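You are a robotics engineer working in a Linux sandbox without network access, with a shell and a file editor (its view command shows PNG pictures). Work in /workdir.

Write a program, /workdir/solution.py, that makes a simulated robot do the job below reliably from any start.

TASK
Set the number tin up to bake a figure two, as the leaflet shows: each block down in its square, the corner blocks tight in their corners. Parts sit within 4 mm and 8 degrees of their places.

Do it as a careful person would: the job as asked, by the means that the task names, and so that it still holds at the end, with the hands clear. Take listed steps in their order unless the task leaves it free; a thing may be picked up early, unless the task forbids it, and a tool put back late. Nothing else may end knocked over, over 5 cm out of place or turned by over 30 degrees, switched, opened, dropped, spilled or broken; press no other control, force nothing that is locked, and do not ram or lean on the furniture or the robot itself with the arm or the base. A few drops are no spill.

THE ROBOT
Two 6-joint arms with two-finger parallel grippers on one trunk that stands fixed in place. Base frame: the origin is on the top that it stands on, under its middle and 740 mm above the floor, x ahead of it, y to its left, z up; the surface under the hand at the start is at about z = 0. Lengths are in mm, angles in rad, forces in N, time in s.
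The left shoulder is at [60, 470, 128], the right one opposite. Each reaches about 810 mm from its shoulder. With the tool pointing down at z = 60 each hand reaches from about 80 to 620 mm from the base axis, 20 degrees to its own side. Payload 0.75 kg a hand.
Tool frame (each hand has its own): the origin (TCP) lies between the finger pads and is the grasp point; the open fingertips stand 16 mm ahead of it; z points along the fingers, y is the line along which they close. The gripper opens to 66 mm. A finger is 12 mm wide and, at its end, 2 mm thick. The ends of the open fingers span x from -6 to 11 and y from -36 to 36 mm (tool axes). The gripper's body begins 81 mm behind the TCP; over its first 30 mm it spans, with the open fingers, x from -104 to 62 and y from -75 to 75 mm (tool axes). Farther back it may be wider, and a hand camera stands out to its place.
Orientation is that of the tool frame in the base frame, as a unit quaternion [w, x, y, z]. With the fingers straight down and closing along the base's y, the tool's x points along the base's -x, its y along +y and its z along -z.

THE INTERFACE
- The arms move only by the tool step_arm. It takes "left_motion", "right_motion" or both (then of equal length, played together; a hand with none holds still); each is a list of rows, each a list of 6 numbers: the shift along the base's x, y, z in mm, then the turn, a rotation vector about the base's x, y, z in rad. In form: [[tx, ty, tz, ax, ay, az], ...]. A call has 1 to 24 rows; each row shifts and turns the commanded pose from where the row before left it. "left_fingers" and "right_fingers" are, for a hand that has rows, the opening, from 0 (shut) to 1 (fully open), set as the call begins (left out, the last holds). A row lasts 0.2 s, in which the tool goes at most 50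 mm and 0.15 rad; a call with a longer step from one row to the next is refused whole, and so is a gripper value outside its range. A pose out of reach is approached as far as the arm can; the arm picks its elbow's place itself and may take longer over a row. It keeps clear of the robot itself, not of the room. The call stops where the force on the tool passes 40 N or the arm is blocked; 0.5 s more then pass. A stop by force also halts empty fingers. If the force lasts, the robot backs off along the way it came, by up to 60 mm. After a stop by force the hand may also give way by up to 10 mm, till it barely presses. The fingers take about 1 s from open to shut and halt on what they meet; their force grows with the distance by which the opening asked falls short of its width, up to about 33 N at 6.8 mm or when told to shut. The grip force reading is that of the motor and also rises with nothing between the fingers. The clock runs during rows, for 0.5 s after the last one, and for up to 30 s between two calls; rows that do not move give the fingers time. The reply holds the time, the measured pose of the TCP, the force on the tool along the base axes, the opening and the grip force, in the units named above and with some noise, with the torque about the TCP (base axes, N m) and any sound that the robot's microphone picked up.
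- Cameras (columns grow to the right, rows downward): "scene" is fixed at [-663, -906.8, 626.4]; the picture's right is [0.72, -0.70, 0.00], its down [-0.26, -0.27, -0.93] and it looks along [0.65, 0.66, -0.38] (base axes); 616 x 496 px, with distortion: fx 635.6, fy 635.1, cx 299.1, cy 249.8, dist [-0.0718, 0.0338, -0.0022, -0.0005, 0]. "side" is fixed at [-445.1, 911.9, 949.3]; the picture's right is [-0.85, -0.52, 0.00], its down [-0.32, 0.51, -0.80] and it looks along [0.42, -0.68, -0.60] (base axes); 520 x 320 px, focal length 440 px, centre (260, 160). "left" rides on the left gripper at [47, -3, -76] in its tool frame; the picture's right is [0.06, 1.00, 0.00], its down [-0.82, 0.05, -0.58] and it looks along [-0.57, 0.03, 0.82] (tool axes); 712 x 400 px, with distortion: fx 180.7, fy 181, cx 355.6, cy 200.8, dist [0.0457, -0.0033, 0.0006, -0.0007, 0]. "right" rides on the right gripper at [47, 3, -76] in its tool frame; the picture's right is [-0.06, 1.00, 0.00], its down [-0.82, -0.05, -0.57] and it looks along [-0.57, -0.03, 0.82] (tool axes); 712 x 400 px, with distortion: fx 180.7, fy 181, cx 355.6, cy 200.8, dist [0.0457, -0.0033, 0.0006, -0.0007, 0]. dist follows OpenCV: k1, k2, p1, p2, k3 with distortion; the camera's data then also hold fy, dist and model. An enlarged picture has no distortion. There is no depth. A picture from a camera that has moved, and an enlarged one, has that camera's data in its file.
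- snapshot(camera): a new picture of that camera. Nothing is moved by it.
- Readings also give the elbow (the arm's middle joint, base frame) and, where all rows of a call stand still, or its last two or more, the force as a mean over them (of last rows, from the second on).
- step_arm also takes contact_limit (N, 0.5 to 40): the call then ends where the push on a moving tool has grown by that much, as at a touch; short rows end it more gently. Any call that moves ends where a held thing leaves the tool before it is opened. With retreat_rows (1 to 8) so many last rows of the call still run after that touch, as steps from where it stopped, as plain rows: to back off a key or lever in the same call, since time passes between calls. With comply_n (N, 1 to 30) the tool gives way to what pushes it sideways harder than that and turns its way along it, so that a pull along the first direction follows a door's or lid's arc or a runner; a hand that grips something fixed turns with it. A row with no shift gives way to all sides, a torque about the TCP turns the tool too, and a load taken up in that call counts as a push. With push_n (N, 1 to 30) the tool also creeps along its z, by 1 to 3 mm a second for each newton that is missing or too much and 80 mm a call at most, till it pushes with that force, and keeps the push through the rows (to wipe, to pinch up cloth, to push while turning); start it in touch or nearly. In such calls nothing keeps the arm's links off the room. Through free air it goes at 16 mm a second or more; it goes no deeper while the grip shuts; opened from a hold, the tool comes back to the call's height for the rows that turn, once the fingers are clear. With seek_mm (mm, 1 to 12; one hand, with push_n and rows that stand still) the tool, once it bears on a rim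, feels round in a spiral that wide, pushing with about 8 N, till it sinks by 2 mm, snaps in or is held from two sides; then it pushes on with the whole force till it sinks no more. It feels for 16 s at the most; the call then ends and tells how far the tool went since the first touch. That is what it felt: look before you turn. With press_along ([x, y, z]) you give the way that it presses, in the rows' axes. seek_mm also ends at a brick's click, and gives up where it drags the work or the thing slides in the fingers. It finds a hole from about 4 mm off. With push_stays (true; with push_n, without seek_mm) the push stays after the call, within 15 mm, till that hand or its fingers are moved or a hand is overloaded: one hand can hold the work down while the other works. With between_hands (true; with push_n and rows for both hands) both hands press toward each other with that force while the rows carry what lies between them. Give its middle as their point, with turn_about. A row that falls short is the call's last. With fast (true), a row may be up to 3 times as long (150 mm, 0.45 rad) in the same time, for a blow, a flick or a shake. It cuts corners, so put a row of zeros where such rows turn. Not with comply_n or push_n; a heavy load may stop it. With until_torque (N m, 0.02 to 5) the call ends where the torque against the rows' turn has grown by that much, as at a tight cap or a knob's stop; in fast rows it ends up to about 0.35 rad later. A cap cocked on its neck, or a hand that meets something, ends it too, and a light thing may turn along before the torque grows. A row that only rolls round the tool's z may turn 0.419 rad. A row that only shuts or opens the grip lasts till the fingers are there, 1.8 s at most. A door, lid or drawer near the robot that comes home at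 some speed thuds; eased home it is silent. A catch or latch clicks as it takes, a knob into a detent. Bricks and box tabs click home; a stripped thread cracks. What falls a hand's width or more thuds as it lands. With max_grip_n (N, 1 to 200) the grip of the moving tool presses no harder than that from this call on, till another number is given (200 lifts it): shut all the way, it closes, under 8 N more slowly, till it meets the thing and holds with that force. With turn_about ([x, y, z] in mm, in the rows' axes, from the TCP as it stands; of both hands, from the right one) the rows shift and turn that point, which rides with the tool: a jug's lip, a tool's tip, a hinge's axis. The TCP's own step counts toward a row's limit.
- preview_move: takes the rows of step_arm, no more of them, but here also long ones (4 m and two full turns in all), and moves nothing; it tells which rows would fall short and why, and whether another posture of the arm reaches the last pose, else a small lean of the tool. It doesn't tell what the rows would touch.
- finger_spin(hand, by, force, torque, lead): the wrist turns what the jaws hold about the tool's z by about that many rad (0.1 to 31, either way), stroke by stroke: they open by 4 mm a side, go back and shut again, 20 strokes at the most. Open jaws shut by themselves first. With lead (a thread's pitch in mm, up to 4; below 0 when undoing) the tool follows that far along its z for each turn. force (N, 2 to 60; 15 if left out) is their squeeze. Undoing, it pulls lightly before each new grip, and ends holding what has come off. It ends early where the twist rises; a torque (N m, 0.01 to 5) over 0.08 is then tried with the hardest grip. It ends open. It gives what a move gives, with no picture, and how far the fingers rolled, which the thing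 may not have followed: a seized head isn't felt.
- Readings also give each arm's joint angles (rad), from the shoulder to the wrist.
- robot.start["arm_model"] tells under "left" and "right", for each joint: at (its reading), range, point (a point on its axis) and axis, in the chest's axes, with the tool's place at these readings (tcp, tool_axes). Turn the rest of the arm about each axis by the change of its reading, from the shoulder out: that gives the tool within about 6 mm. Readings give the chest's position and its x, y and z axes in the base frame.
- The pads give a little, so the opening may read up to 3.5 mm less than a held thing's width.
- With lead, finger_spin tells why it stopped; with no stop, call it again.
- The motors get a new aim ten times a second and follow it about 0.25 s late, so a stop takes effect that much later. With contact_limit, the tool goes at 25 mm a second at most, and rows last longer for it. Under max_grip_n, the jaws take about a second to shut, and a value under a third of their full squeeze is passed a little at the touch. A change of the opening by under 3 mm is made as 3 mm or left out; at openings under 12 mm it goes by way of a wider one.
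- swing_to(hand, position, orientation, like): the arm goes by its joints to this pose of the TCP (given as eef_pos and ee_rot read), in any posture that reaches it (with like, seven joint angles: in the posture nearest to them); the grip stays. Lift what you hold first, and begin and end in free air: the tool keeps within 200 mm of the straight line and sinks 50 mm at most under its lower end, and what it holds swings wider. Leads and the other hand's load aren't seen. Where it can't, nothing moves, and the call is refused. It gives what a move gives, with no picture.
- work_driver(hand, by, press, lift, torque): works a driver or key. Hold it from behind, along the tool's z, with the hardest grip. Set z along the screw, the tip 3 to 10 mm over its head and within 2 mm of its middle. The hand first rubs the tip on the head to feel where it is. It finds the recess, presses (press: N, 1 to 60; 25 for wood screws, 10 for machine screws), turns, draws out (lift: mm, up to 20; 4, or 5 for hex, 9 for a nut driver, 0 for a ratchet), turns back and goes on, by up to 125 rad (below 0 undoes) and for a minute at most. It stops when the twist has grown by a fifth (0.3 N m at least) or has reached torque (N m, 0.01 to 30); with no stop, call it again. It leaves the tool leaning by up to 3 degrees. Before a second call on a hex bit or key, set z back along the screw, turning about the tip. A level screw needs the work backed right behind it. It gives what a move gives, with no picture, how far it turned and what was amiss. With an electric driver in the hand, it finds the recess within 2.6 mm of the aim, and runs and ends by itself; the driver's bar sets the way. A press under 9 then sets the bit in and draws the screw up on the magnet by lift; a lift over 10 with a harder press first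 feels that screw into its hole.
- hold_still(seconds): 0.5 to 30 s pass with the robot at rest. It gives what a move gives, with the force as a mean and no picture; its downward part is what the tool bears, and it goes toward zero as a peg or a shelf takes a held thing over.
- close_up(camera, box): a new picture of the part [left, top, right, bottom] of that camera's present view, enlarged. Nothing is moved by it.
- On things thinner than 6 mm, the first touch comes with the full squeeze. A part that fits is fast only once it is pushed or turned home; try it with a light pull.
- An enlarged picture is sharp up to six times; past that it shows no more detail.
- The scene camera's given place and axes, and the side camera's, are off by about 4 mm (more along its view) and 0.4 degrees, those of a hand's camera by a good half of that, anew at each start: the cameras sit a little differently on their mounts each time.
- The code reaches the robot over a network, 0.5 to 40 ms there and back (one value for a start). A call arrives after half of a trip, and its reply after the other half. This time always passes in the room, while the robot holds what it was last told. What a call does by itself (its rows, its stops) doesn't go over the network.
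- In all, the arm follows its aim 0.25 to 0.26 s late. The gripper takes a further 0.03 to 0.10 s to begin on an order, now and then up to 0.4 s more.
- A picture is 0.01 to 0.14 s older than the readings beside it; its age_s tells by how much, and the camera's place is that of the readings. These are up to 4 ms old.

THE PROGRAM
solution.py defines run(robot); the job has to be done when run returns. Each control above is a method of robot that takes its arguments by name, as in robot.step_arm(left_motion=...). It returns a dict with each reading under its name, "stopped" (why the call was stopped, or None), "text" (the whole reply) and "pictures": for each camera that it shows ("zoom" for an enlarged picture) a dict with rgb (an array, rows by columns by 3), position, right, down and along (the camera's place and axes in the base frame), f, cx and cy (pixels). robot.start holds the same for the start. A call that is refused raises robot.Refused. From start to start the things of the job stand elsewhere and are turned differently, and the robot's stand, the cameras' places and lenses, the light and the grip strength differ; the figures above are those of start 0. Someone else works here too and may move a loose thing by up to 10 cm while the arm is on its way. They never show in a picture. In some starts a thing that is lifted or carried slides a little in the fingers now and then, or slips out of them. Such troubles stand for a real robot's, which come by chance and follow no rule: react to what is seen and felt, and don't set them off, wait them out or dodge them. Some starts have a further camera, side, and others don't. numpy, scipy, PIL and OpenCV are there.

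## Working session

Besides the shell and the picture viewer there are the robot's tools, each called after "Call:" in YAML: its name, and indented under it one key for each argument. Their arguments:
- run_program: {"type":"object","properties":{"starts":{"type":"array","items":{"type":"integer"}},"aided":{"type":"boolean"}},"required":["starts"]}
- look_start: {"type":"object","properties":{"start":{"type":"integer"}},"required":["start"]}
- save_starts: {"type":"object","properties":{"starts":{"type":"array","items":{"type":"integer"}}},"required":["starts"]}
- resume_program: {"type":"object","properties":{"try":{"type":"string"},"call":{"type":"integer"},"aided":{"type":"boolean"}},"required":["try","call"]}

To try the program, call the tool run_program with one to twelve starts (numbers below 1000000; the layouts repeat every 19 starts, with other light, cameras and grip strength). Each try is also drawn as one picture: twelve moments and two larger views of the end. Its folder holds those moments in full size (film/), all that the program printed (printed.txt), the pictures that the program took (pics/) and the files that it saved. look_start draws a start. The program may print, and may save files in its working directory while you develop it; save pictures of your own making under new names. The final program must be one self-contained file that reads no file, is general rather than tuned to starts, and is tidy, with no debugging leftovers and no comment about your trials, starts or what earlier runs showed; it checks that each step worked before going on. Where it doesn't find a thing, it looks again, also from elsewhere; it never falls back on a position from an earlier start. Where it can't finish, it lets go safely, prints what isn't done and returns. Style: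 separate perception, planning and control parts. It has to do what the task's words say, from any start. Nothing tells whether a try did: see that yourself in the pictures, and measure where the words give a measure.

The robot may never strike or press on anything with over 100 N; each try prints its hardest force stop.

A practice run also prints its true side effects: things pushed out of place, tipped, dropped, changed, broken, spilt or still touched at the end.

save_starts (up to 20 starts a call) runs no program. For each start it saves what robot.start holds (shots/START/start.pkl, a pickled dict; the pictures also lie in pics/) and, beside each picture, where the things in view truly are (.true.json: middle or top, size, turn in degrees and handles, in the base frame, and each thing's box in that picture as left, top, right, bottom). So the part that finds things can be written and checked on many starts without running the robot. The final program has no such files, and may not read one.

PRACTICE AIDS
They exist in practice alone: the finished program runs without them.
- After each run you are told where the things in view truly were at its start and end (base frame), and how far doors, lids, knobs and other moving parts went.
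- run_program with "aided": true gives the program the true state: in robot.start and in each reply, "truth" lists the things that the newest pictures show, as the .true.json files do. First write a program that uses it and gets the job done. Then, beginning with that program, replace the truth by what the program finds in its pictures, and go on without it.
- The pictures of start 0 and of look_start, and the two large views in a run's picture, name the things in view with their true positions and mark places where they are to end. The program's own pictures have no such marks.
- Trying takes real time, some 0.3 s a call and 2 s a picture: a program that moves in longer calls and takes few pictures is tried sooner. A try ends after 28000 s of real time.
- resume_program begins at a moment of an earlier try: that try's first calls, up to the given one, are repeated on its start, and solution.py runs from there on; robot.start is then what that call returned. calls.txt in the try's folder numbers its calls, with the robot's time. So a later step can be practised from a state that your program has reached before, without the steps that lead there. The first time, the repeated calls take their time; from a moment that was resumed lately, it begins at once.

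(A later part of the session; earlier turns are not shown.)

```bash
cd /workdir/dev; cat p4b_route.py p5_control.py
```

```text
@dataclass(frozen=True, eq=False)
class Place:
    """Where a block belongs in the tin.

    home tells, for the tin's x and y, on which side it has a wall or a neighbour to meet.
    A block whose place is tight on both sides goes in twisted.
    """
    name: str
    shape: BlockShape
    cell: tuple
    yaw: float
    home: tuple
    twist: float = 0.0

    @property
    def pose(self):
        return flat_pose(self.cell[0] * PITCH, self.cell[1] * PITCH, TIN_FLOOR, self.yaw)

    def entry(self, height, share=1.0):
        """The block on its way in: clear of all sides at share 1, over its place at share 0."""
        at = turned(self.pose, Z * self.twist * share, apply(self.pose, self.shape.knob))
        outline = self.shape.body.corners
        jut = np.max(apply(at, outline)[:, :2] * self.home, 0) \
            - np.max(apply(self.pose, outline)[:, :2] * self.home, 0)
        least = 0.7 if self.shape is CORNER else 0.0
        gap = least + (4.0 - least) * share
        return shifted(at, (*(-(jut + gap) * self.home), height - TIN_FLOOR))

    def miss(self, at):
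        """By which shift and turn a block's pose in the tin's frame is off this place."""
        return difference(self.pose, self.shape.nearest_twin(at, self.pose)[0])

    def seats(self, at, slack=1.0):
        """Whether a block at this pose in the tin's frame is down in this place, not up on a rib."""
        shift, spin = self.miss(at)
        print(f"      seat {self.name}: {shift.round(1)} {(spin / DEG).round(1)}")  #dev
        misses = np.array([np.abs(shift[:2]).max(), shift[2], length(spin[:2]), abs(spin[2])])
        return np.all(misses < slack * np.array([1.7, 2.5, 1.4 * DEG, 2.5 * DEG]))

    def has_room_for(self, at):
        """Whether a block at this pose in the tin's frame keeps out of the walls and neighbours."""
        return np.max(self.miss(at)[0][:2] * self.home) < 1.6

    def is_near(self, at):
        """Whether a block at this pose in the tin's frame only needs to be set down anew."""
        shift, spin = self.miss(at)
        return length(shift) < 9 and length(spin) < 12 * DEG

    def is_blocked_by(self, shape, at):
        """Whether a block at this pose in the tin's frame is in the way of this place."""
        outline = apply(at, shape.wire) * (1, 1, 0) + BLOCK_TOP / 2 * Z
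        return min(Thing(self.shape, self.entry(TIN_FLOOR, share)).distance(outline).min()
                   for share in (0, 1)) < 2


FIGURE_TWO = (
    Place("upper left square", SQUARE, (1, 1), 0, (0, 1)),
    Place("upper middle square", SQUARE, (1, 0), 0, (0, 1)),
    Place("lower right square", SQUARE, (-1, -1), 0, (0, -1)),
    Place("lower middle square", SQUARE, (-1, 0), 0, (0, -1)),
    Place("top left corner", CORNER, (2, 1), 180 * DEG, (1, 1), -30 * DEG),
    Place("top right corner", CORNER, (2, -1), 90 * DEG, (1, -1)),
    Place("middle left corner", CORNER, (0, 1), 180 * DEG, (1, 1)),
    Place("middle right corner", CORNER, (0, -1), 0, (-1, -1)))


def opening_for(width):
    """How far the fingers open on their way round a thing of this width."""
    return np.clip(width + 12, KNOB_OPENING, FULL_OPENING)


@dataclass
class Grasps:
    """Poses of the tool in a block's frame, each with the width held and a cost; or just one."""
    tools: np.ndarray
    widths: np.ndarray
    costs: np.ndarray

    @property
    def openings(self):
        return opening_for(self.widths)

    def __getitem__(self, which):
        return Grasps(self.tools[which], self.widths[which], self.costs[which])


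@lru_cache
def grasps_of(shape):
    """All ways to hold a block: by its knob or, if it lies awkwardly, by its body."""
    attitudes, tilts = tool_attitudes((-75, -60, -45, -30, -15, 0, 10, 20, 30, 45, 60, 75, 90))
    heights = KNOB_GRIP + 2.5 * (np.abs(tilts - 10 * DEG) > 60 * DEG)
    tools = [pose(shape.knob + np.outer(heights, Z), attitudes)]
    widths = [np.full(len(tilts), 2 * KNOB_RADIUS)]
    costs = [np.maximum(np.abs(tilts) / (45 * DEG), 1) ** 2 - 1]
    tips = (shape.body.corners[:1 if shape is SQUARE else 3] - shape.knob) * (1, 1, 0)
    pinches = [(Z, shape.knob + max(length(tip) / 2, 14) * unit(tip) + BLOCK_TOP / 2 * Z, BLOCK_TOP, 4)
               for tip in tips]
    if shape is SQUARE:
        pinches += [(axis, shape.middle, 2 * BLOCK_HALF, 8) for axis in (X, Y)]
    for axis, point, width, short in pinches:
        for closing in (axis, -axis):
            attitudes = turn_between(Y, closing) @ about(Y, np.arange(24) * 15 * DEG)
            tools.append(pose(point - short * attitudes[:, :, 2], attitudes))
            widths.append(np.full(24, width))
            costs.append(np.full(24, 2.0))
    grasps = Grasps(np.vstack(tools) @ pose(-PAD), np.concatenate(widths), np.concatenate(costs))

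    by_knob = grasps.widths < KNOB_OPENING
    room = np.inf
    for back, openings in product((0, 8, 16, 24, 32), (grasps.widths + 1, grasps.openings)):
        points = gripper_points(backed(grasps.tools, back), openings)
        body, _, head, neck = (solid.distance(points) for solid in shape.solids)
        body[np.outer(~by_knob, GRIPPER_SIDES != 0)] = np.inf
        knob = np.where(by_knob[:, None], np.inf, np.minimum(head, neck))
        room = np.minimum(room, np.min(np.minimum(body, knob) - GRIPPER_ROOM, 1))
    grasps.costs += np.maximum(1 - room / 2, 0)
    return grasps[room > -0.5]


def backed(tool, by):
    """The tool drawn back along its fingers."""
    return tool @ pose(-by * Z)


def pose_costs(hand, ways, openings, things, floor):
    """What it costs a hand to pass some poses in a row. ways has a stack of choices for each."""
    costs = (angle_between(ways[0][..., :3, 2], -Z) / (30 * DEG)) ** 2
    possible = costs < 5
    costs[possible] += np.max([hand.strain(way[possible]) for way in ways], 0)
    possible &= np.isfinite(costs)
    room = np.where(possible, np.inf, -1.0)
    openings = np.broadcast_to(openings, costs.shape)
    for way in ways:
        clear = room >= 0
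        room[clear] = np.minimum(room[clear], gripper_room(way[clear], openings[clear], things, floor))
    return costs + crowding(room)


def grasp_costs(hand, poses, grasps, things, floor=0.0):
    """What it costs to take a block up from, or to set it down at, each pose with each grasp."""
    tools = poses[..., None, :, :] @ grasps.tools
    ways = tools, backed(tools, 30), backed(tools, 70), shifted(tools, CARRY * Z)
    return grasps.costs + pose_costs(hand, ways, grasps.openings, things, floor)


def insert_costs(hand, place, grasps, scene, without):
    """What it costs to put a block into its place with each grasp."""
    stops = scene.tin.pose @ np.array([place.pose, place.entry(10), place.entry(CARRY)])
    inside = [block for block in scene.blocks if block is not without and scene.holds(block.middle)]
    things = [thing for thing in scene.obstacles() if thing not in scene.blocks] + inside
    tools = stops[0] @ grasps.tools
    costs = pose_costs(hand, stops[:, None] @ grasps.tools, grasps.openings, things, 0.0)
    costs += 2 * (angle_between(tools[:, :3, 2], -Z) / (30 * DEG)) ** 2
    costs[(grasps.widths > KNOB_OPENING) | (costs > 12)] = np.inf
    block = Thing(place.shape, stops[0])
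    for i in np.flatnonzero(np.isfinite(costs)):
        costs[i] += 10 * np.exp(-lines_in_sight(tools[i], scene.tin, [block, *inside]) / 14)
        costs[i] += 4 * np.exp(-lines_in_sight(tools[i], block, [scene.tin, *inside]) / 8)
    return grasps.costs + costs


def lines_in_sight(tool, thing, others):
    """How many line points of a thing a hand would see from a pose, in the worst direction."""
    eye = apply(tool, CAMERA)
    points, tangents, *_ = thing.shape.lines_from(apply(inverse(thing.pose), eye))
    points = apply(thing.pose, points)
    right, down, along = ((apply(inverse(tool), points) - CAMERA) @ CAMERA_AXES).T
    seen = (np.abs(right) < 0.95 * along) & (down < 0) & (down > -1.05 * along)
    if isinstance(thing.shape, BlockShape):
        seen &= points[:, 2] < thing.pose[2, 3] + BLOCK_TOP - 0.01
    for other in (Thing(fingers_shape(2 * KNOB_RADIUS), tool), *others):
        seen[seen] = ~other.hides(eye, points[seen], 0.5)
    level = tangents[seen, :2]
    return np.linalg.eigvalsh(level.T @ level)[0]


def plan_overview(hand, tool, load, scene):
    """The nearest pose, from this one toward the tin's middle, where a hand sees the tin well past its load."""
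    def lines(tool):
        others = [Thing(load.shape, tool @ load.pose), *scene.blocks]
        return min(lines_in_sight(tool, scene.tin, others), 70) if np.isfinite(hand.strain(tool)) else 0

    inward = (scene.tin.pose[:3, 3] - apply(tool, load.middle)) * (1, 1, 0)
    return max(shifted(tool, np.outer((0, 0.4, 0.7, 1), inward)), key=lines)


def free_spots(scene):
    """Points over all parts of the table, outside the tin, where a block could lie."""
    spots = grid(np.arange(-20, 560, 35), np.arange(-490, 491, 35), [20])
    spots = spots[room_around(spots, scene.obstacles(), -100) > 15]
    return spots[[not scene.holds(spot) for spot in spots]]


def parking_poses(shape, scene, without):
    """Poses at which a block can be set down for a new grasp, and what each costs."""
    things = scene.obstacles(without)
    upright, *lying = shape.resting_attitudes(12)
    inside = apply(scene.tin.pose, grid(np.arange(-100, 101, 25), (-46, -23, 0, 23, 46), [TIN_RIB]))
    poses = pose(inside[:, None] - upright @ shape.knob, upright).reshape(-1, 4, 4)
    room = room_around(apply(poses, shape.wire), things, -100).min(1)
    poses, costs = poses[room > 6], 1 + crowding(room[room > 6] - 6)

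    outside = grid(np.arange(150, 400, 30), np.arange(-400, 401, 30), [30])
    room = room_around(outside, things, -200, 110)
    spots = []
    for side in (-1, 1, -1, 1):
        merit = np.where(outside[:, 1] * side > 0, room - np.abs(np.abs(outside[:, 1]) - 230) / 8, -np.inf)
        merit[room < 60] = -np.inf
        if np.isfinite(merit.max()) and not scene.holds(outside[np.argmax(merit)]):
            spots.append(outside[np.argmax(merit)])
            room = np.minimum(room, length(outside - spots[-1]) - 30)
    attitudes = np.vstack([upright, *lying])
    heights = BOARD_TOP / 2 - np.min(attitudes[:, 2] @ (shape.corners - shape.middle).T, 1)
    for spot in spots:
        middles = spot * (1, 1, 0) + np.outer(heights, Z)
        poses = np.vstack([poses, pose(middles - attitudes @ shape.middle, attitudes)])
        costs = np.r_[costs, np.zeros(len(attitudes))]
    return poses, costs


def stop_costs(hand, poses, grasps, scene, without):
    """Like grasp_costs, at poses to park a block at. In the tin the hand should not lean far."""
    inside = np.array([scene.holds(at[:3, 3]) for at in poses], bool)
    leans = angle_between(grasps.tools[:, :3, 2], -Z) > 35 * DEG
    return grasp_costs(hand, poses, grasps, scene.obstacles(without)) + 8.0 * np.outer(inside, leans)


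STOP_COST = 6.0         # of setting a block down for a new grasp


@dataclass
class Start:
    """How the move of a block begins. twin is that of its look-alike poses which is meant."""
    cost: float
    hand: Hand
    grasp: Grasps
    block: Thing
    twin: np.ndarray


def cheapest_start(hands, scene, blocks, onward=None):
    """The best way to take up one of the blocks, given what it costs each hand to go on with each grasp."""
    starts = []
    for block in blocks:
        twins, grasps = block.pose @ block.shape.symmetries, grasps_of(block.shape)
        for hand in hands:
            costs = grasp_costs(hand, twins, grasps, scene.obstacles(block), min(block.lowest, BOARD_TOP))
            costs += onward[hand] if onward else 0
            twin, grasp = np.unravel_index(np.argmin(costs), costs.shape)
            starts.append(Start(costs.min(), hand, grasps[grasp], block, twins[twin]))
    return min(starts, key=lambda start: start.cost)


def plan_stops(hands, scene, place, without):
    """What the way to a place costs by way of up to three stops for a new grasp.

    Returns the poses to stop at, the cost from each of them, and that with each hand's grasps.
    """
    grasps = grasps_of(place.shape)
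    poses, fees = parking_poses(place.shape, scene, without)
    holds = {hand: stop_costs(hand, poses, grasps, scene, without) for hand in hands}
    onward = inserts = {hand: insert_costs(hand, place, grasps, scene, without) for hand in hands}
    for _ in range(3):
        rest = STOP_COST + fees + np.min([holds[hand] + onward[hand] for hand in hands], (0, 2))
        onward = {hand: np.minimum(inserts[hand], np.min(holds[hand] + rest[:, None], 0, initial=np.inf))
                  for hand in hands}
    return poses, rest, onward


def plan_start(hands, scene, blocks, place):
    """How to begin the cheapest chain of grasps and stops that takes one of some blocks to a place."""
    inserts = {hand: insert_costs(hand, place, grasps_of(place.shape), scene, blocks[0]) for hand in hands}
    start = cheapest_start(hands, scene, blocks, inserts)
    for block in sorted(blocks, key=lambda block: tilt_of(block.pose) > 45 * DEG):
        if start.cost > STOP_COST + 2:
            other = cheapest_start(hands, scene, [block], plan_stops(hands, scene, place, block)[2])
            start = min(start, other, key=lambda start: start.cost)
            if np.isfinite(other.cost):
                break
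    return start


def plan_reseat(hands, scene, block, place):
    """How to take hold of a block that is nearly in its place."""
    grasps = grasps_of(place.shape)
    twin = block.shape.nearest_twin(block.pose, scene.tin.pose @ place.pose)[0]
    costs = np.array([insert_costs(hand, place, grasps, scene, block) for hand in hands])
    hand, grasp = np.unravel_index(np.argmin(costs), costs.shape)
    return Start(costs.min(), hands[hand], grasps[grasp], block, twin)


def grasps_on(load, width):
    """The grasp that a hand has of its load, for each of the load's look-alike poses."""
    tools = inverse(load.pose @ load.shape.symmetries)
    return Grasps(tools, np.full(len(tools), width), np.zeros(len(tools)))


def plan_delivery(hands, scene, hand, load, width, place):
    """Where a hand is to take its load: its look-alike pose in the tool's frame that is meant,
    and the pose to set it down at, or None for its place. Returns None if there is no way."""
    grasps = grasps_on(load, width)
    direct = insert_costs(hand, place, grasps, scene, None)
    if direct.min() > STOP_COST + 2:
        poses, rest, _ = plan_stops(hands, scene, place, None)
        costs = stop_costs(hand, poses, grasps, scene, None) + np.minimum(rest, 100)[:, None]
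        if costs.min(initial=np.inf) < direct.min():
            stop, twin = np.unravel_index(np.argmin(costs), costs.shape)
            return inverse(grasps.tools[twin]), poses[stop]
    return (inverse(grasps.tools[np.argmin(direct)]), None) if np.isfinite(direct.min()) else None


def plan_aside(scene, hand, load, width):
    """A free pose outside the tin at which a hand can set its load down, or None."""
    poses = [at for at in parking_poses(load.shape, scene, None)[0] if not scene.holds(at[:3, 3])]
    if not poses:
        return None
    costs = grasp_costs(hand, np.array(poses), grasps_on(load, width), scene.obstacles())[:, 0]
    costs += tilt_of(np.array(poses))
    return poses[np.argmin(costs)] if np.isfinite(costs.min()) else None


def plan_nudge(hands, scene, block):
    """How shut fingers can push a block to where it has more room.

    Returns the hand, its pose behind the block and the level way of the push; or None.
    """
    things, floor = scene.obstacles(block), min(block.lowest, BOARD_TOP)
    attitudes, _ = tool_attitudes((-30, -15, 0, 15, 30, 45))
    ways = unit(np.vstack([attitudes @ side for side in compass(4)]) * (1, 1, 0))
    attitudes = np.tile(attitudes, (4, 1, 1))
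    tips = block.middle * (1, 1, 0) + (floor + 14) * Z - np.multiply.outer((60, 50, 40, 30), ways)
    tools = pose(tips - FINGER_TIP * attitudes[:, :, 2], attitudes)
    clear = gripper_room(tools, 0.0, [block], -100) > 2
    tools = tools[np.maximum(np.cumprod(clear, 0).sum(0) - 1, 0), np.arange(len(ways))]
    wires = apply(block.pose, block.shape.wire) + np.multiply.outer((0, 0.3, 0.6, 1), NUDGE * ways)[:, :, None]
    rooms = room_around(wires, things, -100, 40).min(-1)
    worth = np.where(clear[0] & (rooms.min(0) > np.minimum(rooms[0], 4) - 2), rooms[-1] / 4, -np.inf)
    worth -= length(block.middle + NUDGE * ways - 280 * X) / 40
    passed = tools, shifted(tools, NUDGE * ways), backed(tools, 70)
    costs = np.array([pose_costs(hand, passed, 0.0, things, floor) for hand in hands]) - worth
    hand, best = np.unravel_index(np.argmin(costs), costs.shape)
    return (hands[hand], tools[best], NUDGE * ways[best]) if np.isfinite(costs.min()) else None

# ======================================================================================
# Control
# ======================================================================================

FRICTION = np.array([2, 14.5, 3.5, 3, 2, 2.5]) * 1e-3    # how far each joint trails its command
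JITTER = 0.003                                      # by how much a joint's resting place varies
ROW_SHIFT, ROW_TURN = 34.0, 0.1                     # the most that a row of a way covers
STRIP = (178, 0, 534, 200)                          # the free part of a hand's picture


class Trouble(Exception):
    """A step did not go as planned."""


class Surprise(Trouble):
    """Things stand otherwise than planned, and it was seen how."""


class OutOfReach(Trouble):
    """The arm stopped short of a pose that it cannot take."""


def droop(joints):
    """By how much the arm's weight keeps its joints from their command."""
    upper, fore = np.sin(joints[1]), np.sin(joints[1] + joints[2])
    return np.array([0, 17 * upper + 10 * fore, 10 * fore, 0, 0, 0]) * -1e-3


class Link:
    """The robot and its newest readings, which tell of both arms."""

    def __init__(self, robot):
        self.robot, self.readings = robot, robot.start

    def step(self, **orders):
        try:
            self.readings = self.robot.step_arm(**orders)
        except self.robot.Refused as refusal:
            raise Trouble(f"a move was refused: {refusal}") from refusal
        if self.readings["stopped"]:
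            raise Trouble(f"a move was stopped: {self.readings['stopped']}")
        if "out of reach" in self.readings["text"]:
            raise OutOfReach("a move fell short")


class Arm:
    """Moves one hand, leading each joint by what its friction makes it trail."""

    def __init__(self, link, hand):
        self.link, self.hand, self.side = link, hand, hand.side
        self.wanted = self.joints       # the joints that were last asked for
        self.command = self.wanted + droop(self.wanted)     # what the motors are taken to aim at
        self.goal = self.tool           # the pose that it last set out for
        self.touching = False
        self.load = None                # the block that it holds, in the tool's frame
        self.white = None               # the colour of grey things in its camera

    @property
    def reading(self):
        w, x, y, z = self.link.readings[f"{self.side}_ee_rot"]
        return pose(self.link.readings[f"{self.side}_eef_pos"],
                    Rotation.from_quat([x, y, z, w]).as_matrix())

    @property
    def tool(self):
        return self.hand.bias.true(self.reading)

    @property
    def aim(self):
        """The pose that was last asked for; it differs from the tool's while that presses."""
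        return self.hand.tool_at(self.wanted)

    @property
    def joints(self):
        return self.hand.joints_at(self.reading)

    @property
    def opening(self):
        return float(self.link.readings[f"{self.side}_gripper_width"])

    def drive(self, commands):
        """Takes the motors' aim through rows of joints."""
        rows = []
        for command in commands:
            shift, spin = difference(self.hand.reading_at(self.command), self.hand.reading_at(command))
            parts = int(max(length(shift) / 49, length(spin) / 0.148)) + 1
            rows += [(np.r_[shift, spin] / parts).tolist()] * parts
            self.command = command
        rows += [[0.0] * 6] * 2
        try:
            for i in range(0, len(rows), 24):
                self.link.step(**{f"{self.side}_motion": rows[i:i + 24]})
        except Trouble:
            self.wanted, self.command, self.touching = self.joints, self.joints + droop(self.joints), False
            raise

    def follow(self, way, touch=False):
        """Goes through rows of joints. With touch, the way may end against something.

        A free arm learns from each miss. One that touches something does not, so that it
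        never presses harder from move to move.
        """
        way = np.vstack([self.wanted, way])
        start, commands = self.joints, []
        lead = (self.command - droop(self.wanted) - self.wanted) * self.touching
        moving = np.minimum(np.ptp(way, axis=0) / JITTER, 1)
        for before, joints in zip(way, way[1:]):
            heading = np.sign(joints - before) * (np.abs(joints - before) > 1e-5)
            lead = np.where(heading, (1 - moving) * lead * self.touching + moving * heading * FRICTION, lead)
            commands.append(joints + lead + droop(joints))
        self.drive(commands)
        self.wanted, self.touching = way[-1], touch
        if not touch:
            gain = min(0.45 + 2 * np.abs(self.joints - start).max(), 0.9)
            self.command = self.command - gain * np.clip(self.wanted - self.joints, -0.03, 0.03)
            self.wanted = self.joints

    def relax(self):
        """Stops pressing, and stays where it is."""
        if self.touching:
            self.drive([self.joints + droop(self.joints)])
            self.wanted, self.touching = self.joints, False

    def travel(self, way):
        """Follows a finely spaced way of joints, easing in and out."""
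        poses = self.hand.reading_at(way)
        steps = [difference(a, b) for a, b in zip(poses, poses[1:])]
        done = np.cumsum([0] + [max(length(shift) / ROW_SHIFT, length(spin) / ROW_TURN, 1e-6)
                                for shift, spin in steps])
        count = int(np.ceil(done[-1])) + 2
        pace = np.minimum(np.minimum(np.arange(count) + 1, count - np.arange(count)), 2)
        marks = np.cumsum(pace) / pace.sum() * done[-1]
        self.follow(np.stack([np.interp(marks, done, column) for column in way.T], -1))

    def move(self, *tools, step=20.0, touch=False):
        """Goes in straight lines through these poses of the tool, step mm a row."""
        at, poses, self.goal = self.aim, [], tools[-1]
        for tool in tools:
            shift, spin = difference(at, tool)
            count = int(np.ceil(max(length(shift) / step, length(spin) / (0.004 * step + 0.02), 1)))
            poses += [blend(at, tool, (i + 1) / count) for i in range(count)]
            at = tool
        way = self.hand.joints_for(np.array(poses))
        if np.abs(np.diff(np.vstack([self.wanted, way]), axis=0)).max() > 1.0:
            raise Trouble(f"the {self.side} arm has no straight way there")
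        self.follow(way, touch)

    def settle(self, tool, point, within, tries=3):
        """Moves to a pose, and again till a point of the tool's frame is level with its place.

        within tells by how many mm it may be off sideways and in height.
        """
        for _ in range(tries):
            miss = apply(self.tool, point) - apply(tool, point)
            if length(miss[:2]) > within[0] or abs(miss[2]) > within[1]:
                self.move(tool)

    def touch_down(self, most):
        """Sinks step by step, by so many mm at the most, till the tool stays behind its aim."""
        for _ in range(int(most / 3)):
            self.move(shifted(self.aim, -3 * Z), touch=True)
            print("      lag", (self.tool[:3, 3] - self.aim[:3, 3]).round(1))  #dev
            if self.tool[2, 3] - self.aim[2, 3] > 4:
                return

    def set_fingers(self, opening):
        self.relax()
        self.link.step(**{f"{self.side}_motion": [[0.0] * 6] * 3,
                          f"{self.side}_fingers": opening / FULL_OPENING})
        self.wanted = self.joints

    def look(self, box=STRIP):
        """A picture of the hand's camera: a part of it enlarged, or with box None all of it."""
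        if box is None:
            picture = self.link.robot.snapshot(camera=self.side)["pictures"][self.side]
        else:
            picture = self.link.robot.close_up(camera=self.side, box=list(box))["pictures"]["zoom"]
        opening = self.opening + (1.5 if self.load else 0)
        return View(picture, self.reading, opening, self.hand.bias, self.white)
```

```bash
cd /workdir/dev; cat p6_job.py z_dev.py
```

```text
class Worker:
    """Takes the hands about, looks with them, and handles one block at a time."""

    def __init__(self, robot):
        link, start = Link(robot), robot.start
        self.hands = [Hand(side, start["arm_model"][side], np.array(start["chest position"]))
                      for side in ("right", "left")]
        self.arms = {hand: Arm(link, hand) for hand in self.hands}
        self.busy = self.arms[self.hands[0]]        # the arm that moved last
        self.scene = Scene(robot_itself(self.hands))

    def travel(self, arm, tool):
        self.busy, arm.goal = arm, tool
        way = plan_travel(arm.hand, arm.aim, tool, arm.opening, arm.load, self.scene.obstacles())
        if way is None:
            raise Trouble(f"the {arm.side} arm has no clear way")
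        arm.travel(way)

    def rest(self, arm):
        if length(arm.tool[:3, 3] - resting_pose(arm.hand)[:3, 3]) > 40:
            self.travel(arm, resting_pose(arm.hand))

    def go(self, arm, tool):
        """Takes one hand to a pose, after the other one has made way."""
        for other in self.arms.values():
            if other is not arm:
                self.rest(other)
        self.travel(arm, tool)

    def look_at(self, target, distance, arm=None, lowest=130.0, prefer=None, box=STRIP):
        """A picture of a point from above, by this arm or by the better placed one; or None."""
        arms = [arm] if arm else sorted(
            self.arms.values(), key=lambda arm: -target @ arm.hand.outward - 60 * (arm is self.busy))
        for share in (1, 0.85, 0.7):
            for arm in arms:
                tool = plan_look(arm.hand, arm.tool, target, share * distance,
                                 self.scene.obstacles(), lowest, prefer)
                if tool is not None:
                    self.go(arm, tool)
                    return arm.look(box)
        return None

    def find_tin(self, arm, view=None):
        """Searches for the tin in this picture, then in others; returns the one that shows it."""
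        scene, out = self.scene, arm.hand.outward
        arm.hand.bias.forget()
        middle = scene.tin.pose[:3, 3] if scene.tin else 280 * X
        views = (self.look_at(middle + offset, 370, arm, 200 if scene.leaflet else 270, out)
                 for offset in (0 * X, 70 * out, -70 * out, -70 * X, 70 * X))
        for view in filter(None, chain([view], views)):
            view.locate()
            if scene.see_tin(view, arm.load, anywhere=True):
                return view
        raise Trouble("the tin is not to be seen")

    def watch(self, arm, block, within, all_round=False):
        """Looks that a block is still within so many mm of where the hand is going for it."""
        scene, view = self.scene, arm.look()
        if scene.holds(block.middle, 60):
            scene.see_tin(view, least=0.0 if scene.holds(block.middle) else 0.85)
        before, hidden = block.pose, scene.shown_share(view, block) < 0.45
        seen = block in scene.see_blocks(view) if all_round else scene.see_block(view, block)
        if not seen and (all_round or not hidden):
            scene.drop(block)
            raise Trouble(f"the {block.shape.name} is no longer where it was")
        if length(apply(block.pose, block.shape.inside) - apply(before, block.shape.inside)).max() > within:
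            raise Surprise(f"the {block.shape.name} has moved")

    def grip(self, arm, block, width):
        opening = arm.opening
        arm.set_fingers(0)
        print("   width", arm.opening)  #dev
        if abs(arm.opening + 1.5 - width) > 4:
            arm.set_fingers(opening)
            raise Trouble(f"the fingers missed the {block.shape.name}")
        self.scene.drop(block)
        arm.load = Thing(block.shape, inverse(arm.tool) @ block.pose)

    def let_go(self, arm):
        """Opens the fingers where they are; returns the block."""
        block = Thing(arm.load.shape, arm.tool @ arm.load.pose)
        arm.set_fingers(float(opening_for(arm.opening + 1.5)))
        arm.load = None
        self.scene.blocks.append(block)
        return block

    def lift(self, arm):
        """Takes the load straight up to the height at which it is carried."""
        rise = CARRY - Thing(arm.load.shape, arm.tool @ arm.load.pose).lowest
        if rise > 8:
            arm.move(shifted(arm.tool, 6 * Z), shifted(arm.tool, rise * Z))

    def take_hold(self, start):
        arm, block, grasp = self.arms[start.hand], start.block, start.grasp
        block.pose = start.twin
        self.scene.loosen(block)
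        arm.set_fingers(float(grasp.openings))
        self.go(arm, backed(block.pose @ grasp.tools, 70))
        self.watch(arm, block, 30, all_round=True)
        things, floor = self.scene.obstacles(block), min(block.lowest, BOARD_TOP)
        if gripper_room(block.pose @ grasp.tools, grasp.openings, things, floor) < -2:
            raise Surprise(f"the hand has no room at the {block.shape.name}")
        arm.move(backed(block.pose @ grasp.tools, 25))
        self.watch(arm, block, 12)
        for _ in range(3):
            arm.move(block.pose @ grasp.tools, step=12)
            self.watch(arm, block, 8)
            miss = np.abs(apply(inverse(arm.tool) @ block.pose @ grasp.tools, PAD) - PAD)
            print("   grasp miss", miss.round(1))  #dev
            if np.all(miss < (1.7, 2.2, 2.2)):
                break
        if miss.max() > 4.5:
            raise Trouble(f"the hand does not get to the {block.shape.name}")
        self.grip(arm, block, grasp.widths)

    def pick(self, start):
        self.take_hold(start)
        self.lift(self.busy)
        self.scene.see_held(self.busy.look(), self.busy.load, steady=False)

    def holding_at(self, arm, at):
        """The tool's pose that has the load at a pose in the tin's frame."""
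        return self.scene.tin.pose @ at @ inverse(arm.load.pose)

    def sight(self, arm, aim, least=0.0):
        """Looks at the load and the tin; returns how far the load is off a pose in the tin's frame."""
        view = arm.look()
        if not self.scene.see_held(view, arm.load):
            raise Trouble("the held block is not to be seen")
        if not self.scene.see_tin(view, arm.load, least=least):
            raise Trouble("the tin is not where it was")
        at = self.scene.in_tin(view.tool @ arm.load.pose)
        print(f"   z {aim[2, 3]:.0f}: off aim {difference(aim, at)[0].round(1)} {(difference(aim, at)[1] / DEG).round(1)}")  #dev
        return length(apply(at, arm.load.shape.inside) - apply(aim, arm.load.shape.inside)).max()

    def bring(self, arm, *poses, step=20.0, touch=False):
        """Moves the load through poses in the tin's frame."""
        arm.move(*(self.holding_at(arm, at) for at in poses), step=step, touch=touch)

    def lower_into_tin(self, arm, at):
        """Carries the load to a pose in the tin's frame, coming from straight above."""
        height = Thing(arm.load.shape, at).lowest
        high, rim = (shifted(at, (above - height) * Z) for above in (CARRY, TIN_RIM + 10))
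        self.go(arm, plan_overview(arm.hand, self.holding_at(arm, high), arm.load, self.scene))
        if self.sight(arm, high, least=0.78) > 30:
            self.bring(arm, high)
            self.sight(arm, high)
        for _ in range(3):
            self.bring(arm, rim)
            if self.sight(arm, rim) < 5:
                break
        arm.settle(self.holding_at(arm, shifted(rim, -2 * Z)), arm.load.middle, (1.5, 4))
        self.bring(arm, at, step=12)
        if self.sight(arm, at) > 8:
            raise Trouble("the block met something on its way into the tin")

    def set_down(self, arm, place):
        """Sets the load down from just above its place, and pushes it home."""
        over = place.entry(OVER_RIBS, 0)
        if self.sight(arm, over) > 10:
            raise Trouble("the block does not get over its place")
        arm.settle(self.holding_at(arm, over), arm.load.pose[:3, 3], (0.6, 2))
        print("   settled", (self.scene.in_tin(arm.tool @ arm.load.pose)[:3, 3] - over[:3, 3]).round(1))  #dev
        self.bring(arm, place.entry(TIN_FLOOR - 2, 0), step=4, touch=True)
        print("   pressed", (self.scene.in_tin(arm.tool @ arm.load.pose)[:3, 3] - place.pose[:3, 3]).round(1))  #dev
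        self.slide(arm, place, np.multiply(place.home, 2.0))

    def slide(self, arm, place, beyond):
        """Slides the load along the tin's floor, aiming so far beyond its place."""
        self.bring(arm, shifted(place.pose, (*beyond, -1.5)), step=2, touch=True)
        if self.sight(arm, place.pose) > 12:
            raise Trouble("the block does not go down")

    def sits(self, view, place, block, slack=1.0):
        """Whether a picture shows a block down in a place."""
        scene = self.scene
        return (scene.see_tin(view) and scene.see_seated(view, block, place)
                and place.seats(scene.in_tin(block.pose), slack))

    def mend(self, arm, place, lift):
        """Gets a load into its place that is nearly there: by sliding it, or by setting it down anew."""
        miss = place.miss(self.scene.in_tin(arm.tool @ arm.load.pose))[0][:2]
        if lift:
            arm.move(shifted(arm.tool, 6 * Z), step=4)
        self.scene.see_held(arm.look(), arm.load, steady=False)
        if lift:
            self.set_down(arm, place)
        else:
            self.slide(arm, place, np.multiply(place.home, 1.0) - 1.5 * unit(miss))

    def leave_seated(self, arm, place):
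        """Lets go of a block in its place, mends it till it sits there, and draws back."""
        block = self.let_go(arm)
        for lift in (False, True, False):
            if self.sits(arm.look(), place, block):
                break
            knob = apply(block.pose, block.shape.knob + KNOB_GRIP * Z)
            arm.settle(shifted(arm.tool, knob - apply(arm.tool, PAD)), PAD, (1.8, 1.8), 2)
            self.grip(arm, block, 2 * KNOB_RADIUS)
            self.mend(arm, place, lift)
            block = self.let_go(arm)
        arm.move(backed(arm.tool, 45))
        if not self.sits(arm.look(), place, block, 1.25):
            raise Trouble(f"the {place.name} does not sit right")
        self.scene.placed[place] = block

    def insert(self, arm, place):
        self.lower_into_tin(arm, place.entry(OVER_RIBS + 5))
        self.bring(arm, *(place.entry(OVER_RIBS + 5 * share, share) for share in (0.75, 0.5, 0.25, 0)), step=4)
        self.set_down(arm, place)
        self.leave_seated(arm, place)

    def reseat(self, start, place):
        """Sets a block anew that is nearly in its place."""
        arm = self.arms[start.hand]
        self.take_hold(start)
        self.mend(arm, place, lift=True)
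        self.leave_seated(arm, place)

    def park(self, arm, at):
        """Sets the load down at a pose, in the tin or beside it."""
        if self.scene.holds(at[:3, 3]):
            at = self.scene.in_tin(at)
            self.lower_into_tin(arm, shifted(at, 10 * Z))
            self.bring(arm, shifted(at, -1.5 * Z), step=4, touch=True)
        else:
            self.go(arm, shifted(at, CARRY * Z) @ inverse(arm.load.pose))
            self.scene.see_held(arm.look(), arm.load)
            arm.move(shifted(at, 14 * Z) @ inverse(arm.load.pose))
            arm.touch_down(40)
        block = self.let_go(arm)
        arm.move(backed(arm.tool, 45))
        self.scene.see_block(arm.look(), block)

    def set_aside(self, arm):
        at = plan_aside(self.scene, arm.hand, arm.load, arm.opening)
        if at is None:
            raise Trouble("there is no room to set the block down")
        self.park(arm, at)

    def put_down(self, arm):
        """Lowers the load onto whatever lies under it, and lets go."""
        drops = -np.outer(np.arange(400), Z)
        wires = apply(shifted(arm.tool @ arm.load.pose, drops), arm.load.shape.wire)
        lands = room_around(wires, self.scene.obstacles(), BOARD_TOP / 2).min(1) <= 0
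        arm.move(shifted(arm.tool, drops[max(np.argmax(lands) - 12, 0)]), step=10)
        arm.touch_down(30)
        self.let_go(arm)

    def study(self, block):
        """Looks at a block from close by."""
        scene, view = self.scene, self.look_at(block.middle, 200, lowest=110)
        if view is None:
            scene.drop(block)
            raise Trouble(f"no hand can get a look at the {block.shape.name}")
        if scene.holds(block.middle, 60):
            scene.see_tin(view, least=0.85)
        scene.see_blocks(view, thorough=True)

    def nudge(self, block):
        """Pushes a block to where it has more room."""
        plan = plan_nudge(self.hands, self.scene, block)
        if plan is None:
            raise Trouble(f"no hand can take or push the {block.shape.name}")
        hand, behind, way = plan
        print("   nudge", behind[:3, 3].round(), way.round())  #dev
        arm, middle = self.arms[hand], block.middle
        arm.set_fingers(0)
        self.go(arm, backed(behind, 70))
        self.watch(arm, block, 15)
        behind = shifted(behind, block.middle - middle)
        arm.move(behind, step=12)
        arm.move(shifted(behind, way), step=6, touch=True)
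        block.pose = shifted(block.pose, 0.8 * way)
        arm.move(shifted(arm.tool, -0.15 * way))
        self.get_clear(arm)
        arm.set_fingers(KNOB_OPENING)

    def get_clear(self, arm):
        """Draws a hand up and away from whatever it was at."""
        arm.relax()
        if arm.load is not None and arm.opening < KNOB_RADIUS:
            arm.load = None
        try:
            if arm.load is not None:
                self.lift(arm)
            elif arm.tool[2, 3] < 135:
                back = backed(arm.tool, 35)
                arm.move(back, shifted(back, max(140 - back[2, 3], 0) * Z))
        except OutOfReach:
            arm.move(raised(arm.hand, arm.tool, max(160 - arm.tool[2, 3], 20)))


# ======================================================================================
# The job
# ======================================================================================

ROUNDS = 50             # steps, failed ones included, before the job is given up
SEARCHES = 6
FAILURES = (Trouble, ValueError)    # the second is for a picture or plan that leaves nothing to go by


class Job:
    """Fills the places in the leaflet's order, and finds its way back after a failed step."""

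    def __init__(self, robot):
        self.worker = Worker(robot)
        self.scene, self.hands = self.worker.scene, self.worker.hands
        self.failures = 0       # in a row
        self.searches = 0
        self.searched = False   # since anything last went wrong
        self.lost_at = None     # where that was
        self.studied = []       # blocks that no hand could take at first sight

    def survey(self):
        """Looks over the table with each hand, and finds where its fingers really are."""
        worker, scene, pictures = self.worker, self.scene, []
        for arm in worker.arms.values():
            out = arm.hand.outward
            views = [worker.look_at(280 * X + y * out, 370, arm, 270, out) for y in (370, 200, 40)]
            views = [view for view in views if view is not None]
            arm.white = np.median([view.white for view in views], 0)
            arm.hand.bias.offset += find_fingers(views)
            worker.find_tin(arm, views[-1])
            pictures += views[::-1]
        scene.leaflet = self.find_leaflet()
        for view in pictures:
            view.locate()
            scene.see_blocks(view)

    def find_leaflet(self):
        """The leaflet; if it cannot be made out, the hands keep off all the room behind the tin."""
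        tin = self.scene.tin
        for offset in ((230, 50, 0), (230, -50, 0), (190, 130, 0), (190, -130, 0)):
            view = self.worker.look_at(tin.pose[:3, 3] + offset, 400, None, 285, -X, None)
            fit = view and find_leaflet(view, tin)
            print("leaflet", offset, fit and (fit.pose[:3, 3].round(), round(yaw_of(fit.pose) / DEG), fit.hits, round(fit.support, 2)))  #dev
            if fit:
                return Thing(LEAFLET, fit.pose)
        return Thing(LEAFLET, tin.pose @ pose((2.5 * PITCH + 20) * X))

    def search(self):
        """Looks all over the table till no block is missing, first where one most likely is."""
        scene = self.scene
        self.searches, self.searched = self.searches + 1, True
        fellows = [block.middle for block in scene.loose(scene.missing()[0])]
        likely = self.lost_at if self.lost_at is not None else np.mean(fellows or [280 * X], 0)
        unseen = free_spots(scene)
        while scene.missing() and len(unseen):
            spot = unseen[np.argmin(length(unseen - likely))]
            unseen = unseen[length(unseen - spot) > 60]
            view = self.worker.look_at(spot, 340)
            if view is not None:
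                scene.see_blocks(view, thorough=True)
                unseen = unseen[~view.would_show(unseen, scene.obstacles())]
        if scene.missing():
            self.inspect()

    def inspect(self):
        """Looks whether the placed blocks still sit right, and for loose ones in the tin."""
        worker, scene = self.worker, self.scene
        view = worker.look_at(scene.tin.pose[:3, 3], 300, prefer=worker.busy.hand.outward)
        if view is None or not scene.see_tin(view, least=0.78):
            view = worker.find_tin(worker.busy, view)
        scene.placed = {place: block for place, block in scene.placed.items()
                        if scene.see_seated(view, block, place) and place.seats(scene.in_tin(block.pose), 1.5)}
        scene.see_blocks(view, thorough=True)
        for place in FIGURE_TWO:
            for block in scene.loose(place.shape):
                if place not in scene.placed and place.is_near(scene.in_tin(block.pose)):
                    view = worker.look_at(block.middle, 190, lowest=110)
                    if view is not None and worker.sits(view, place, block, 1.25):
                        scene.placed[place] = block

    def next_place(self):
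        return next((place for place in FIGURE_TWO if place not in self.scene.placed), None)

    def fetch(self, place):
        """Takes up a block for a place or, if one is in that place's way, sets it aside."""
        worker, scene = self.worker, self.scene
        home = apply(scene.tin.pose, place.pose[:3, 3])
        strays = sorted((block for block in scene.loose() if scene.holds(block.middle)),
                        key=lambda block: length(block.middle - home))
        blocks = [block for block in strays if block.shape is place.shape][:1] or scene.loose(place.shape)
        if not blocks:
            raise Trouble(f"no {place.shape.name} block is to be found")
        if place.is_near(scene.in_tin(blocks[0].pose)):
            start = plan_reseat(self.hands, scene, blocks[0], place)
            if np.isfinite(start.cost):
                print(f"{place.name}: reseat by {start.hand.side} cost {start.cost:.1f}")  #dev
                worker.reseat(start, place)
                return
        later = [scene.placed[other] for other in FIGURE_TWO[FIGURE_TWO.index(place):] if other in scene.placed]
        in_the_way = [block for block in strays + later if block not in blocks
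                      and place.is_blocked_by(block.shape, scene.in_tin(block.pose))]
        start = (cheapest_start(self.hands, scene, in_the_way) if in_the_way
                 else plan_start(self.hands, scene, blocks, place))
        print(f"{place.name}: {start.hand.side} cost {start.cost:.1f} width {start.grasp.widths} tilt {angle_between(start.grasp.tools[:3, 2], -Z) / DEG:.0f} from {start.block.middle.round()} leaning {tilt_of(start.block.pose) / DEG:.0f}", "ASIDE" * len(in_the_way))  #dev
        if not np.isfinite(start.cost):
            self.make_room(start.block)
            return
        worker.pick(start)
        if in_the_way:
            worker.set_aside(worker.busy)

    def make_room(self, block):
        """Looks closer at a block that no hand can take; if that was done before, pushes it away first."""
        self.scene.loosen(block)
        if block in self.studied:
            self.worker.nudge(block)
        self.studied.append(block)
        self.worker.study(block)

    def deliver(self, arm, place):
        plan = plan_delivery(self.hands, self.scene, arm.hand, arm.load, arm.opening, place)
        if plan is None:
            raise Trouble("the block cannot be taken anywhere as it is held")
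        arm.load.pose, stop = plan
        print("   to", "its place" if stop is None else (stop[:3, 3].round(), round(tilt_of(stop) / DEG)))  #dev
        if stop is None:
            self.worker.insert(arm, place)
        else:
            self.worker.park(arm, stop)

    def recover(self, trouble):
        """Gets the hand clear after a failed step, and looks how things stand."""
        worker, scene, arm = self.worker, self.scene, self.worker.busy
        self.lost_at, self.searched = apply(arm.tool, PAD) * (1, 1, 0), False
        if not isinstance(trouble, Surprise):
            arm.hand.mishaps.append(arm.goal)
        worker.get_clear(arm)
        if scene.leaflet is None or isinstance(trouble, Surprise):
            return
        arm.hand.bias.forget()
        if arm.load is not None:
            if self.failures < 2 and arm.load.shape is self.next_place().shape:
                scene.see_held(arm.look(), arm.load)
                worker.find_tin(arm)
                return
            worker.set_aside(arm)
        if scene.tin.distance(self.lost_at + 25 * Z) < 90:
            self.inspect()
        if not scene.holds(self.lost_at):
            view = worker.look_at(self.lost_at, 320)
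            if view is not None:
                scene.see_blocks(view, thorough=True)

    def advance(self):
        """Takes the next step; returns whether the job is done."""
        worker, scene, place = self.worker, self.scene, self.next_place()
        if scene.leaflet is None:
            self.survey()
        if place is None:
            self.inspect()
            return self.next_place() is None
        if worker.busy.load is None:
            if scene.missing() and not self.searched and self.searches < SEARCHES:
                self.search()
            self.fetch(place)
        if worker.busy.load is not None:
            self.deliver(worker.busy, place)
        return False

    def finish(self):
        """Leaves both hands empty and clear of everything, as far as that can be done."""
        worker = self.worker
        for arm in sorted(worker.arms.values(), key=lambda arm: arm is not worker.busy):
            for unload in (worker.set_aside, worker.set_aside, worker.put_down):
                try:
                    worker.get_clear(arm)
                    if arm.load is not None:
                        unload(arm)
                        worker.get_clear(arm)
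                    worker.rest(arm)
                    break
                except FAILURES as trouble:
                    print(f"While clearing away: {trouble}.")

    def run(self):
        done, last = False, None
        for _ in range(ROUNDS):
            try:
                if self.failures:
                    self.recover(last)
                done = self.advance()
                self.failures = 0
            except FAILURES as trouble:
                self.failures, last = self.failures + 1, trouble
                print(f"Trying again: {trouble}.")
            if done or self.failures > 7:
                break
        self.finish()
        if not done:
            empty = [place.name for place in FIGURE_TWO if place not in self.scene.placed]
            print("Not done:", ", ".join(empty) or "the last look at the tin")


def run(robot):
    Job(robot).run()


import pickle, time, traceback
class Rec:
    def __init__(s,robot): s.r=robot; s.start=robot.start; s.Refused=robot.Refused; s.last=robot.start; s.moves=[]; s.n=0
    def step_arm(s,**k):
        s.last=s.r.step_arm(**k); s.n+=1; s.moves.append((s.n,k,{a:b for a,b in s.last.items() if a!='pictures'})); return s.last
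    def snapshot(s,**k): s.n+=1; s.pic=s.r.snapshot(**k); return s.pic
    def close_up(s,**k): s.n+=1; s.pic=s.r.close_up(**k); return s.pic
LOOKS=[]
_look=Arm.look
def look(arm,*a,**k):
    v=_look(arm,*a,**k); r=arm.link.robot; sc=JOB.scene; b=arm.hand.bias
    pic=dict(list(r.pic['pictures'].values())[0]); del pic['rgb']
    nm={SQUARE:'S',CORNER:'C',TIN:'T',LEAFLET:'L'}
    LOOKS.append(dict(n=r.n,side=arm.side,pic=pic,reading=v.reading,opening=v.opening,white=v.white,bias=(b.sag.copy(),b.rise,b.offset.copy()),lev=b.levelled_at,
        things=[(nm[t.shape],t.pose.copy(),t in sc.placed.values()) for t in sc.things()],load=arm.load and (nm[arm.load.shape],arm.load.pose.copy()),truth=r.pic.get('truth')))
    print(f'    [pic {r.n}]'); return v
Arm.look=look
def run(robot):
    global JOB
    import builtins
    robot=Rec(robot); out=open('log.txt','w'); keep=builtins.print; t0=time.time()
    def pr(*a):
        keep(*a,file=out); out.flush()
        if str(a[0]).startswith(('Trying','While','Not done')): keep(*a)
    globals()['print']=pr
    np.set_printoptions(suppress=True)
    try:
        JOB=Job(robot); JOB.run()
    except Exception: keep(traceback.format_exc()[-900:]); pr(traceback.format_exc())
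    keep('calls',robot.n,'looks',len(LOOKS),'real s',round(time.time()-t0))
    pickle.dump((LOOKS,robot.moves),open('log.pkl','wb'))
```

```bash
cd /workdir/dev; cp -r /workdir/dev /tmp/dev_bak6; cat sumry.py; cat t21.py; cat t57.py; python sumry.py 023_start3004 | tail -40; ls /workdir/runs | tail -15
```

```text
import sys,re,glob
def rundir(run): return sorted(glob.glob(f'/workdir/runs/{run}' if '_' in run else f'/workdir/runs/*_start{run}'))[-1]
sq=lambda s:re.sub(r'\[ ','[',re.sub(r'\.(?=[ \]])','',re.sub(' +',' ',s.strip()))).replace(' ]',']')
for run in sys.argv[1:]:
    print('==',run); pic=0
    for l in open(rundir(run)+'/log.txt'):
        l=l.rstrip()
        if l.startswith('    [pic'): pic=l[9:-1]
        elif l.startswith('      seat'): print(f' S{pic}',sq(l.split(':')[1]),end='')
        elif not l.startswith('    '):
            if l.startswith(('   z','   grasp miss','   width','   to its','   settled','   pressed')): continue
            elif l.startswith('   '): print(' |',sq(l),end='')
            else: print(f'\n@{pic}',sq(l)[:110],end='')
    print()
from devlib import *
ims=[]
for a in sys.argv[1:]:
    run,ns=a.split(':'); L=looks(run)
    for n in map(int,ns.split(',')):
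        v,sc,load=replay(run,L[n]); im=canvas(v); held=[]; print('--',a,n,'tool',v.tool[:3,3].round(),L[n]['side'])
        if load:
            sc.see_held(v,load); held=[Thing(load.shape,v.tool@load.pose)]; drawfit(im,v,load.shape,held[0].pose,sc.things())
        if sc.tin:
            draw(im,v,TIN,sc.tin.pose,1,(255,120,0),sc.blocks+held)
            sc.see_tin(v,load); held=[Thing(load.shape,v.tool@load.pose)] if load else []
            drawfit(im,v,TIN,sc.tin.pose,sc.blocks+held)
        cv2.putText(im,f'{run}:{n}',(5,20),0,0.7,(0,255,255),2); ims.append(im)
cv2.imwrite('/tmp/v.png',mont(ims,2))
from devlib import *
import re
for d in sorted(glob.glob(f'/workdir/runs/{sys.argv[1]}_*/log.pkl')):
    L,M=pickle.load(open(d,'rb')); t=open(d[:-3]+'txt').read(); LL={l['n']:l for l in L}; MM={n:(k,r) for n,k,r in M}
    for m in re.finditer(r'((?: +lag [^\n]*\n)+) *\[pic (\d+)\]\n *\w+ at [^\n]*worth ([-\d.]+)',t):
        lags=[float(x.split()[-1]) for x in re.findall(r'lag \[([^\]]*)\]',m.group(1))]; n=int(m.group(2))
        k,r=MM[n-2]; side='right' if 'right_motion' in k else 'left'; p=np.array(r[side+'_eef_pos'])
        def near(r): return min([x for x in r['truth'] if 'tin block' in x['name']],key=lambda x:length((x['centre']-p)[:2]))
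        a,b=near(MM[n-3][1]),near(LL[n]); 
        print(d.split('/')[3][9:],n,side[0],p.round().astype(int),len(lags),lags[:1],lags[-5:],'F',MM[n-4][1][side+'_contact_force'][2],a['centre'],a['tilt'],'->',b['centre'],b['tilt'],'w',m.group(3))
== 023_start3004

@16 leaflet (230, 50, 0) (array([464., 80., 7]), 2, 81, np.float64(0.82))
@16 upper left square: left cost 0.3 width 15.0 tilt 0 from [318 221 29] leaning 1 S43 [-0.7 -0 -0.1] [-0.3 -0.2 0.2] S45 [-0.7 0.1 -0.1] [-0.3 -0.1 0.3]
@45 upper middle square: left cost 0.2 width 15.0 tilt 0 from [196 235 32] leaning 1
@52 Trying again: a move was stopped: stopped in row 7 (left hand): the held thing left the tool; the commanded po
@56 upper middle square: left cost 0.2 width 15.0 tilt 0 from [189 242 29] leaning 0 S85 [-0 -0.2 -0.1] [0 0.1 -0.1] S87 [0 -0.1 -0.2] [0.1 0.1 -0]
@87 lower right square: left cost 0.3 width 15.0 tilt 0 from [343 411 33] leaning 1 S113 [1 0.7 0] [-0.2 -0.2 -0.3] S115 [0.6 0.6 -0.2] [-0.1 -0 0]
@115 lower middle square: left cost 1.7 width 15.0 tilt 15 from [231 393 28] leaning 3 S142 [0.5 -0.2 -0.1] [-0 -0 -0.9] S144 [0.4 -0.6 -0.2] [-0.1 -0 -1]
@144 top left corner: right cost 9.6 width 15.0 tilt 30 from [347 -270 35] leaning 3 | to (array([338., 16., 6]), 0)
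@160 Trying again: the held block is not to be seen. | to (array([347., 23., 5]), 0)
@165 Trying again: the held block is not to be seen. S179 [-0.9 0.2 -0.2] [0 -0.1 0.1] S179 [-0.1 0.1 -0] [-0 -0.1 0.7] S179 [0.7 0.1 -0.1] [-0 0.1 0.1] S179 [0.5 -0.1 -0.1] [0.1 0.1 -0.4]
@179 top left corner: left cost 5.2 width 15.0 tilt 15 from [274 -134 29] leaning 11
@182 Trying again: the corner has moved.
@182 top left corner: left cost 9.6 width 15.0 tilt 30 from [283 -127 35] leaning 0
@191 Trying again: a move was stopped: stopped in row 7 (left hand): the held thing left the tool; the commanded po
@197 top left corner: right cost 9.7 width 15.0 tilt 30 from [373 -286 34] leaning 1
@220 Trying again: the block does not get over its place. S241 [-0.2 -0.6 0.6] [-0.8 -0.9 0.1] S241 [-0.4 0 0] [-0.1 0 -0.2] S241 [0.8 0.1 -0.1] [-0 0.1 -0] S241 [0.7 -0.2 -0.2] [0 -0 -0.2]
@241 top left corner: left cost 6.9 width 15.0 tilt 15 from [150 -129 24] leaning 3 | to (array([138., 263., 4]), 0)
@267 top left corner: left cost 3.3 width 15.0 tilt 0 from [151 262 22] leaning 0 S299 [-0.1 0.5 0] [0.1 -0.2 0.1] S301 [-0.1 0.6 0] [0.1 -0.1 0.1]
@301 top right corner: right cost 4.1 width 15.0 tilt 15 from [215 -258 33] leaning 4
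@306 Trying again: the corner is no longer where it was.
@308 top right corner: right cost 3.9 width 15.0 tilt 15 from [231 -235 37] leaning 6 S336 [-0.2 0.8 0] [-0.1 -0.1 -0.5] S338 [-0.2 0.8 -0.1] [-0.1 -0.1 -0.4]
@338 middle left corner: right cost 25.3 width 45.4 tilt 90 from [416 -112 16] leaning 89 | to (array([143., -245., 4]), 90)
@360 middle left corner: left cost 14.2 width 15.0 tilt 30 from [150 -218 20] leaning 87 | to (array([147., 272., 4]), 0)
@388 middle left corner: left cost 3.9 width 15.0 tilt 0 from [149 259 23] leaning 0 S414 [-0.1 -0.7 -0.2] [-0 -0 -0.7] S416 [0.2 -0.9 -0.1] [0 -0 -0.7]
@416 middle right corner: right cost 15.0 width 15.0 tilt 45 from [329 -156 28] leaning 90 | to (array([303., -232., 4]), 0)
@441 middle right corner: right cost 3.9 width 15.0 tilt 0 from [294 -217 32] leaning 2 S468 [-0.1 -0.1 -0.1] [0.1 -0 -0.8] S470 [-0.4 0.1 0] [0.1 -0.1 -0.6] S474 [-0.1 0.1 -0.1] [0 0 -0.7] S474 [0 0.1 -0] [-0 -0.2 0.4] S474 [0.5 -0.1 -0.1] [-0.1 -0 -1] S474 [0.6 -0.1 -0.1] [0.1 0.1 -0.5] S474 [-0.2 0.7 -0] [0.1 -0.1 -0.1] S474 [-0.1 1.1 -0.1] [-0.2 -0.2 -0.3] S474 [-0.3 -1.1 0] [-0 0.1 -0.6] S474 [0 -0.1 0] [-0 -0.1 -0.9]
021_start3
021_start4
022_start4
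023_start126
023_start2014
023_start2015
023_start2016
023_start2023
023_start3002
023_start3003
023_start3004
023_start3007
023_start3008
023_start3011
023_start3016
```

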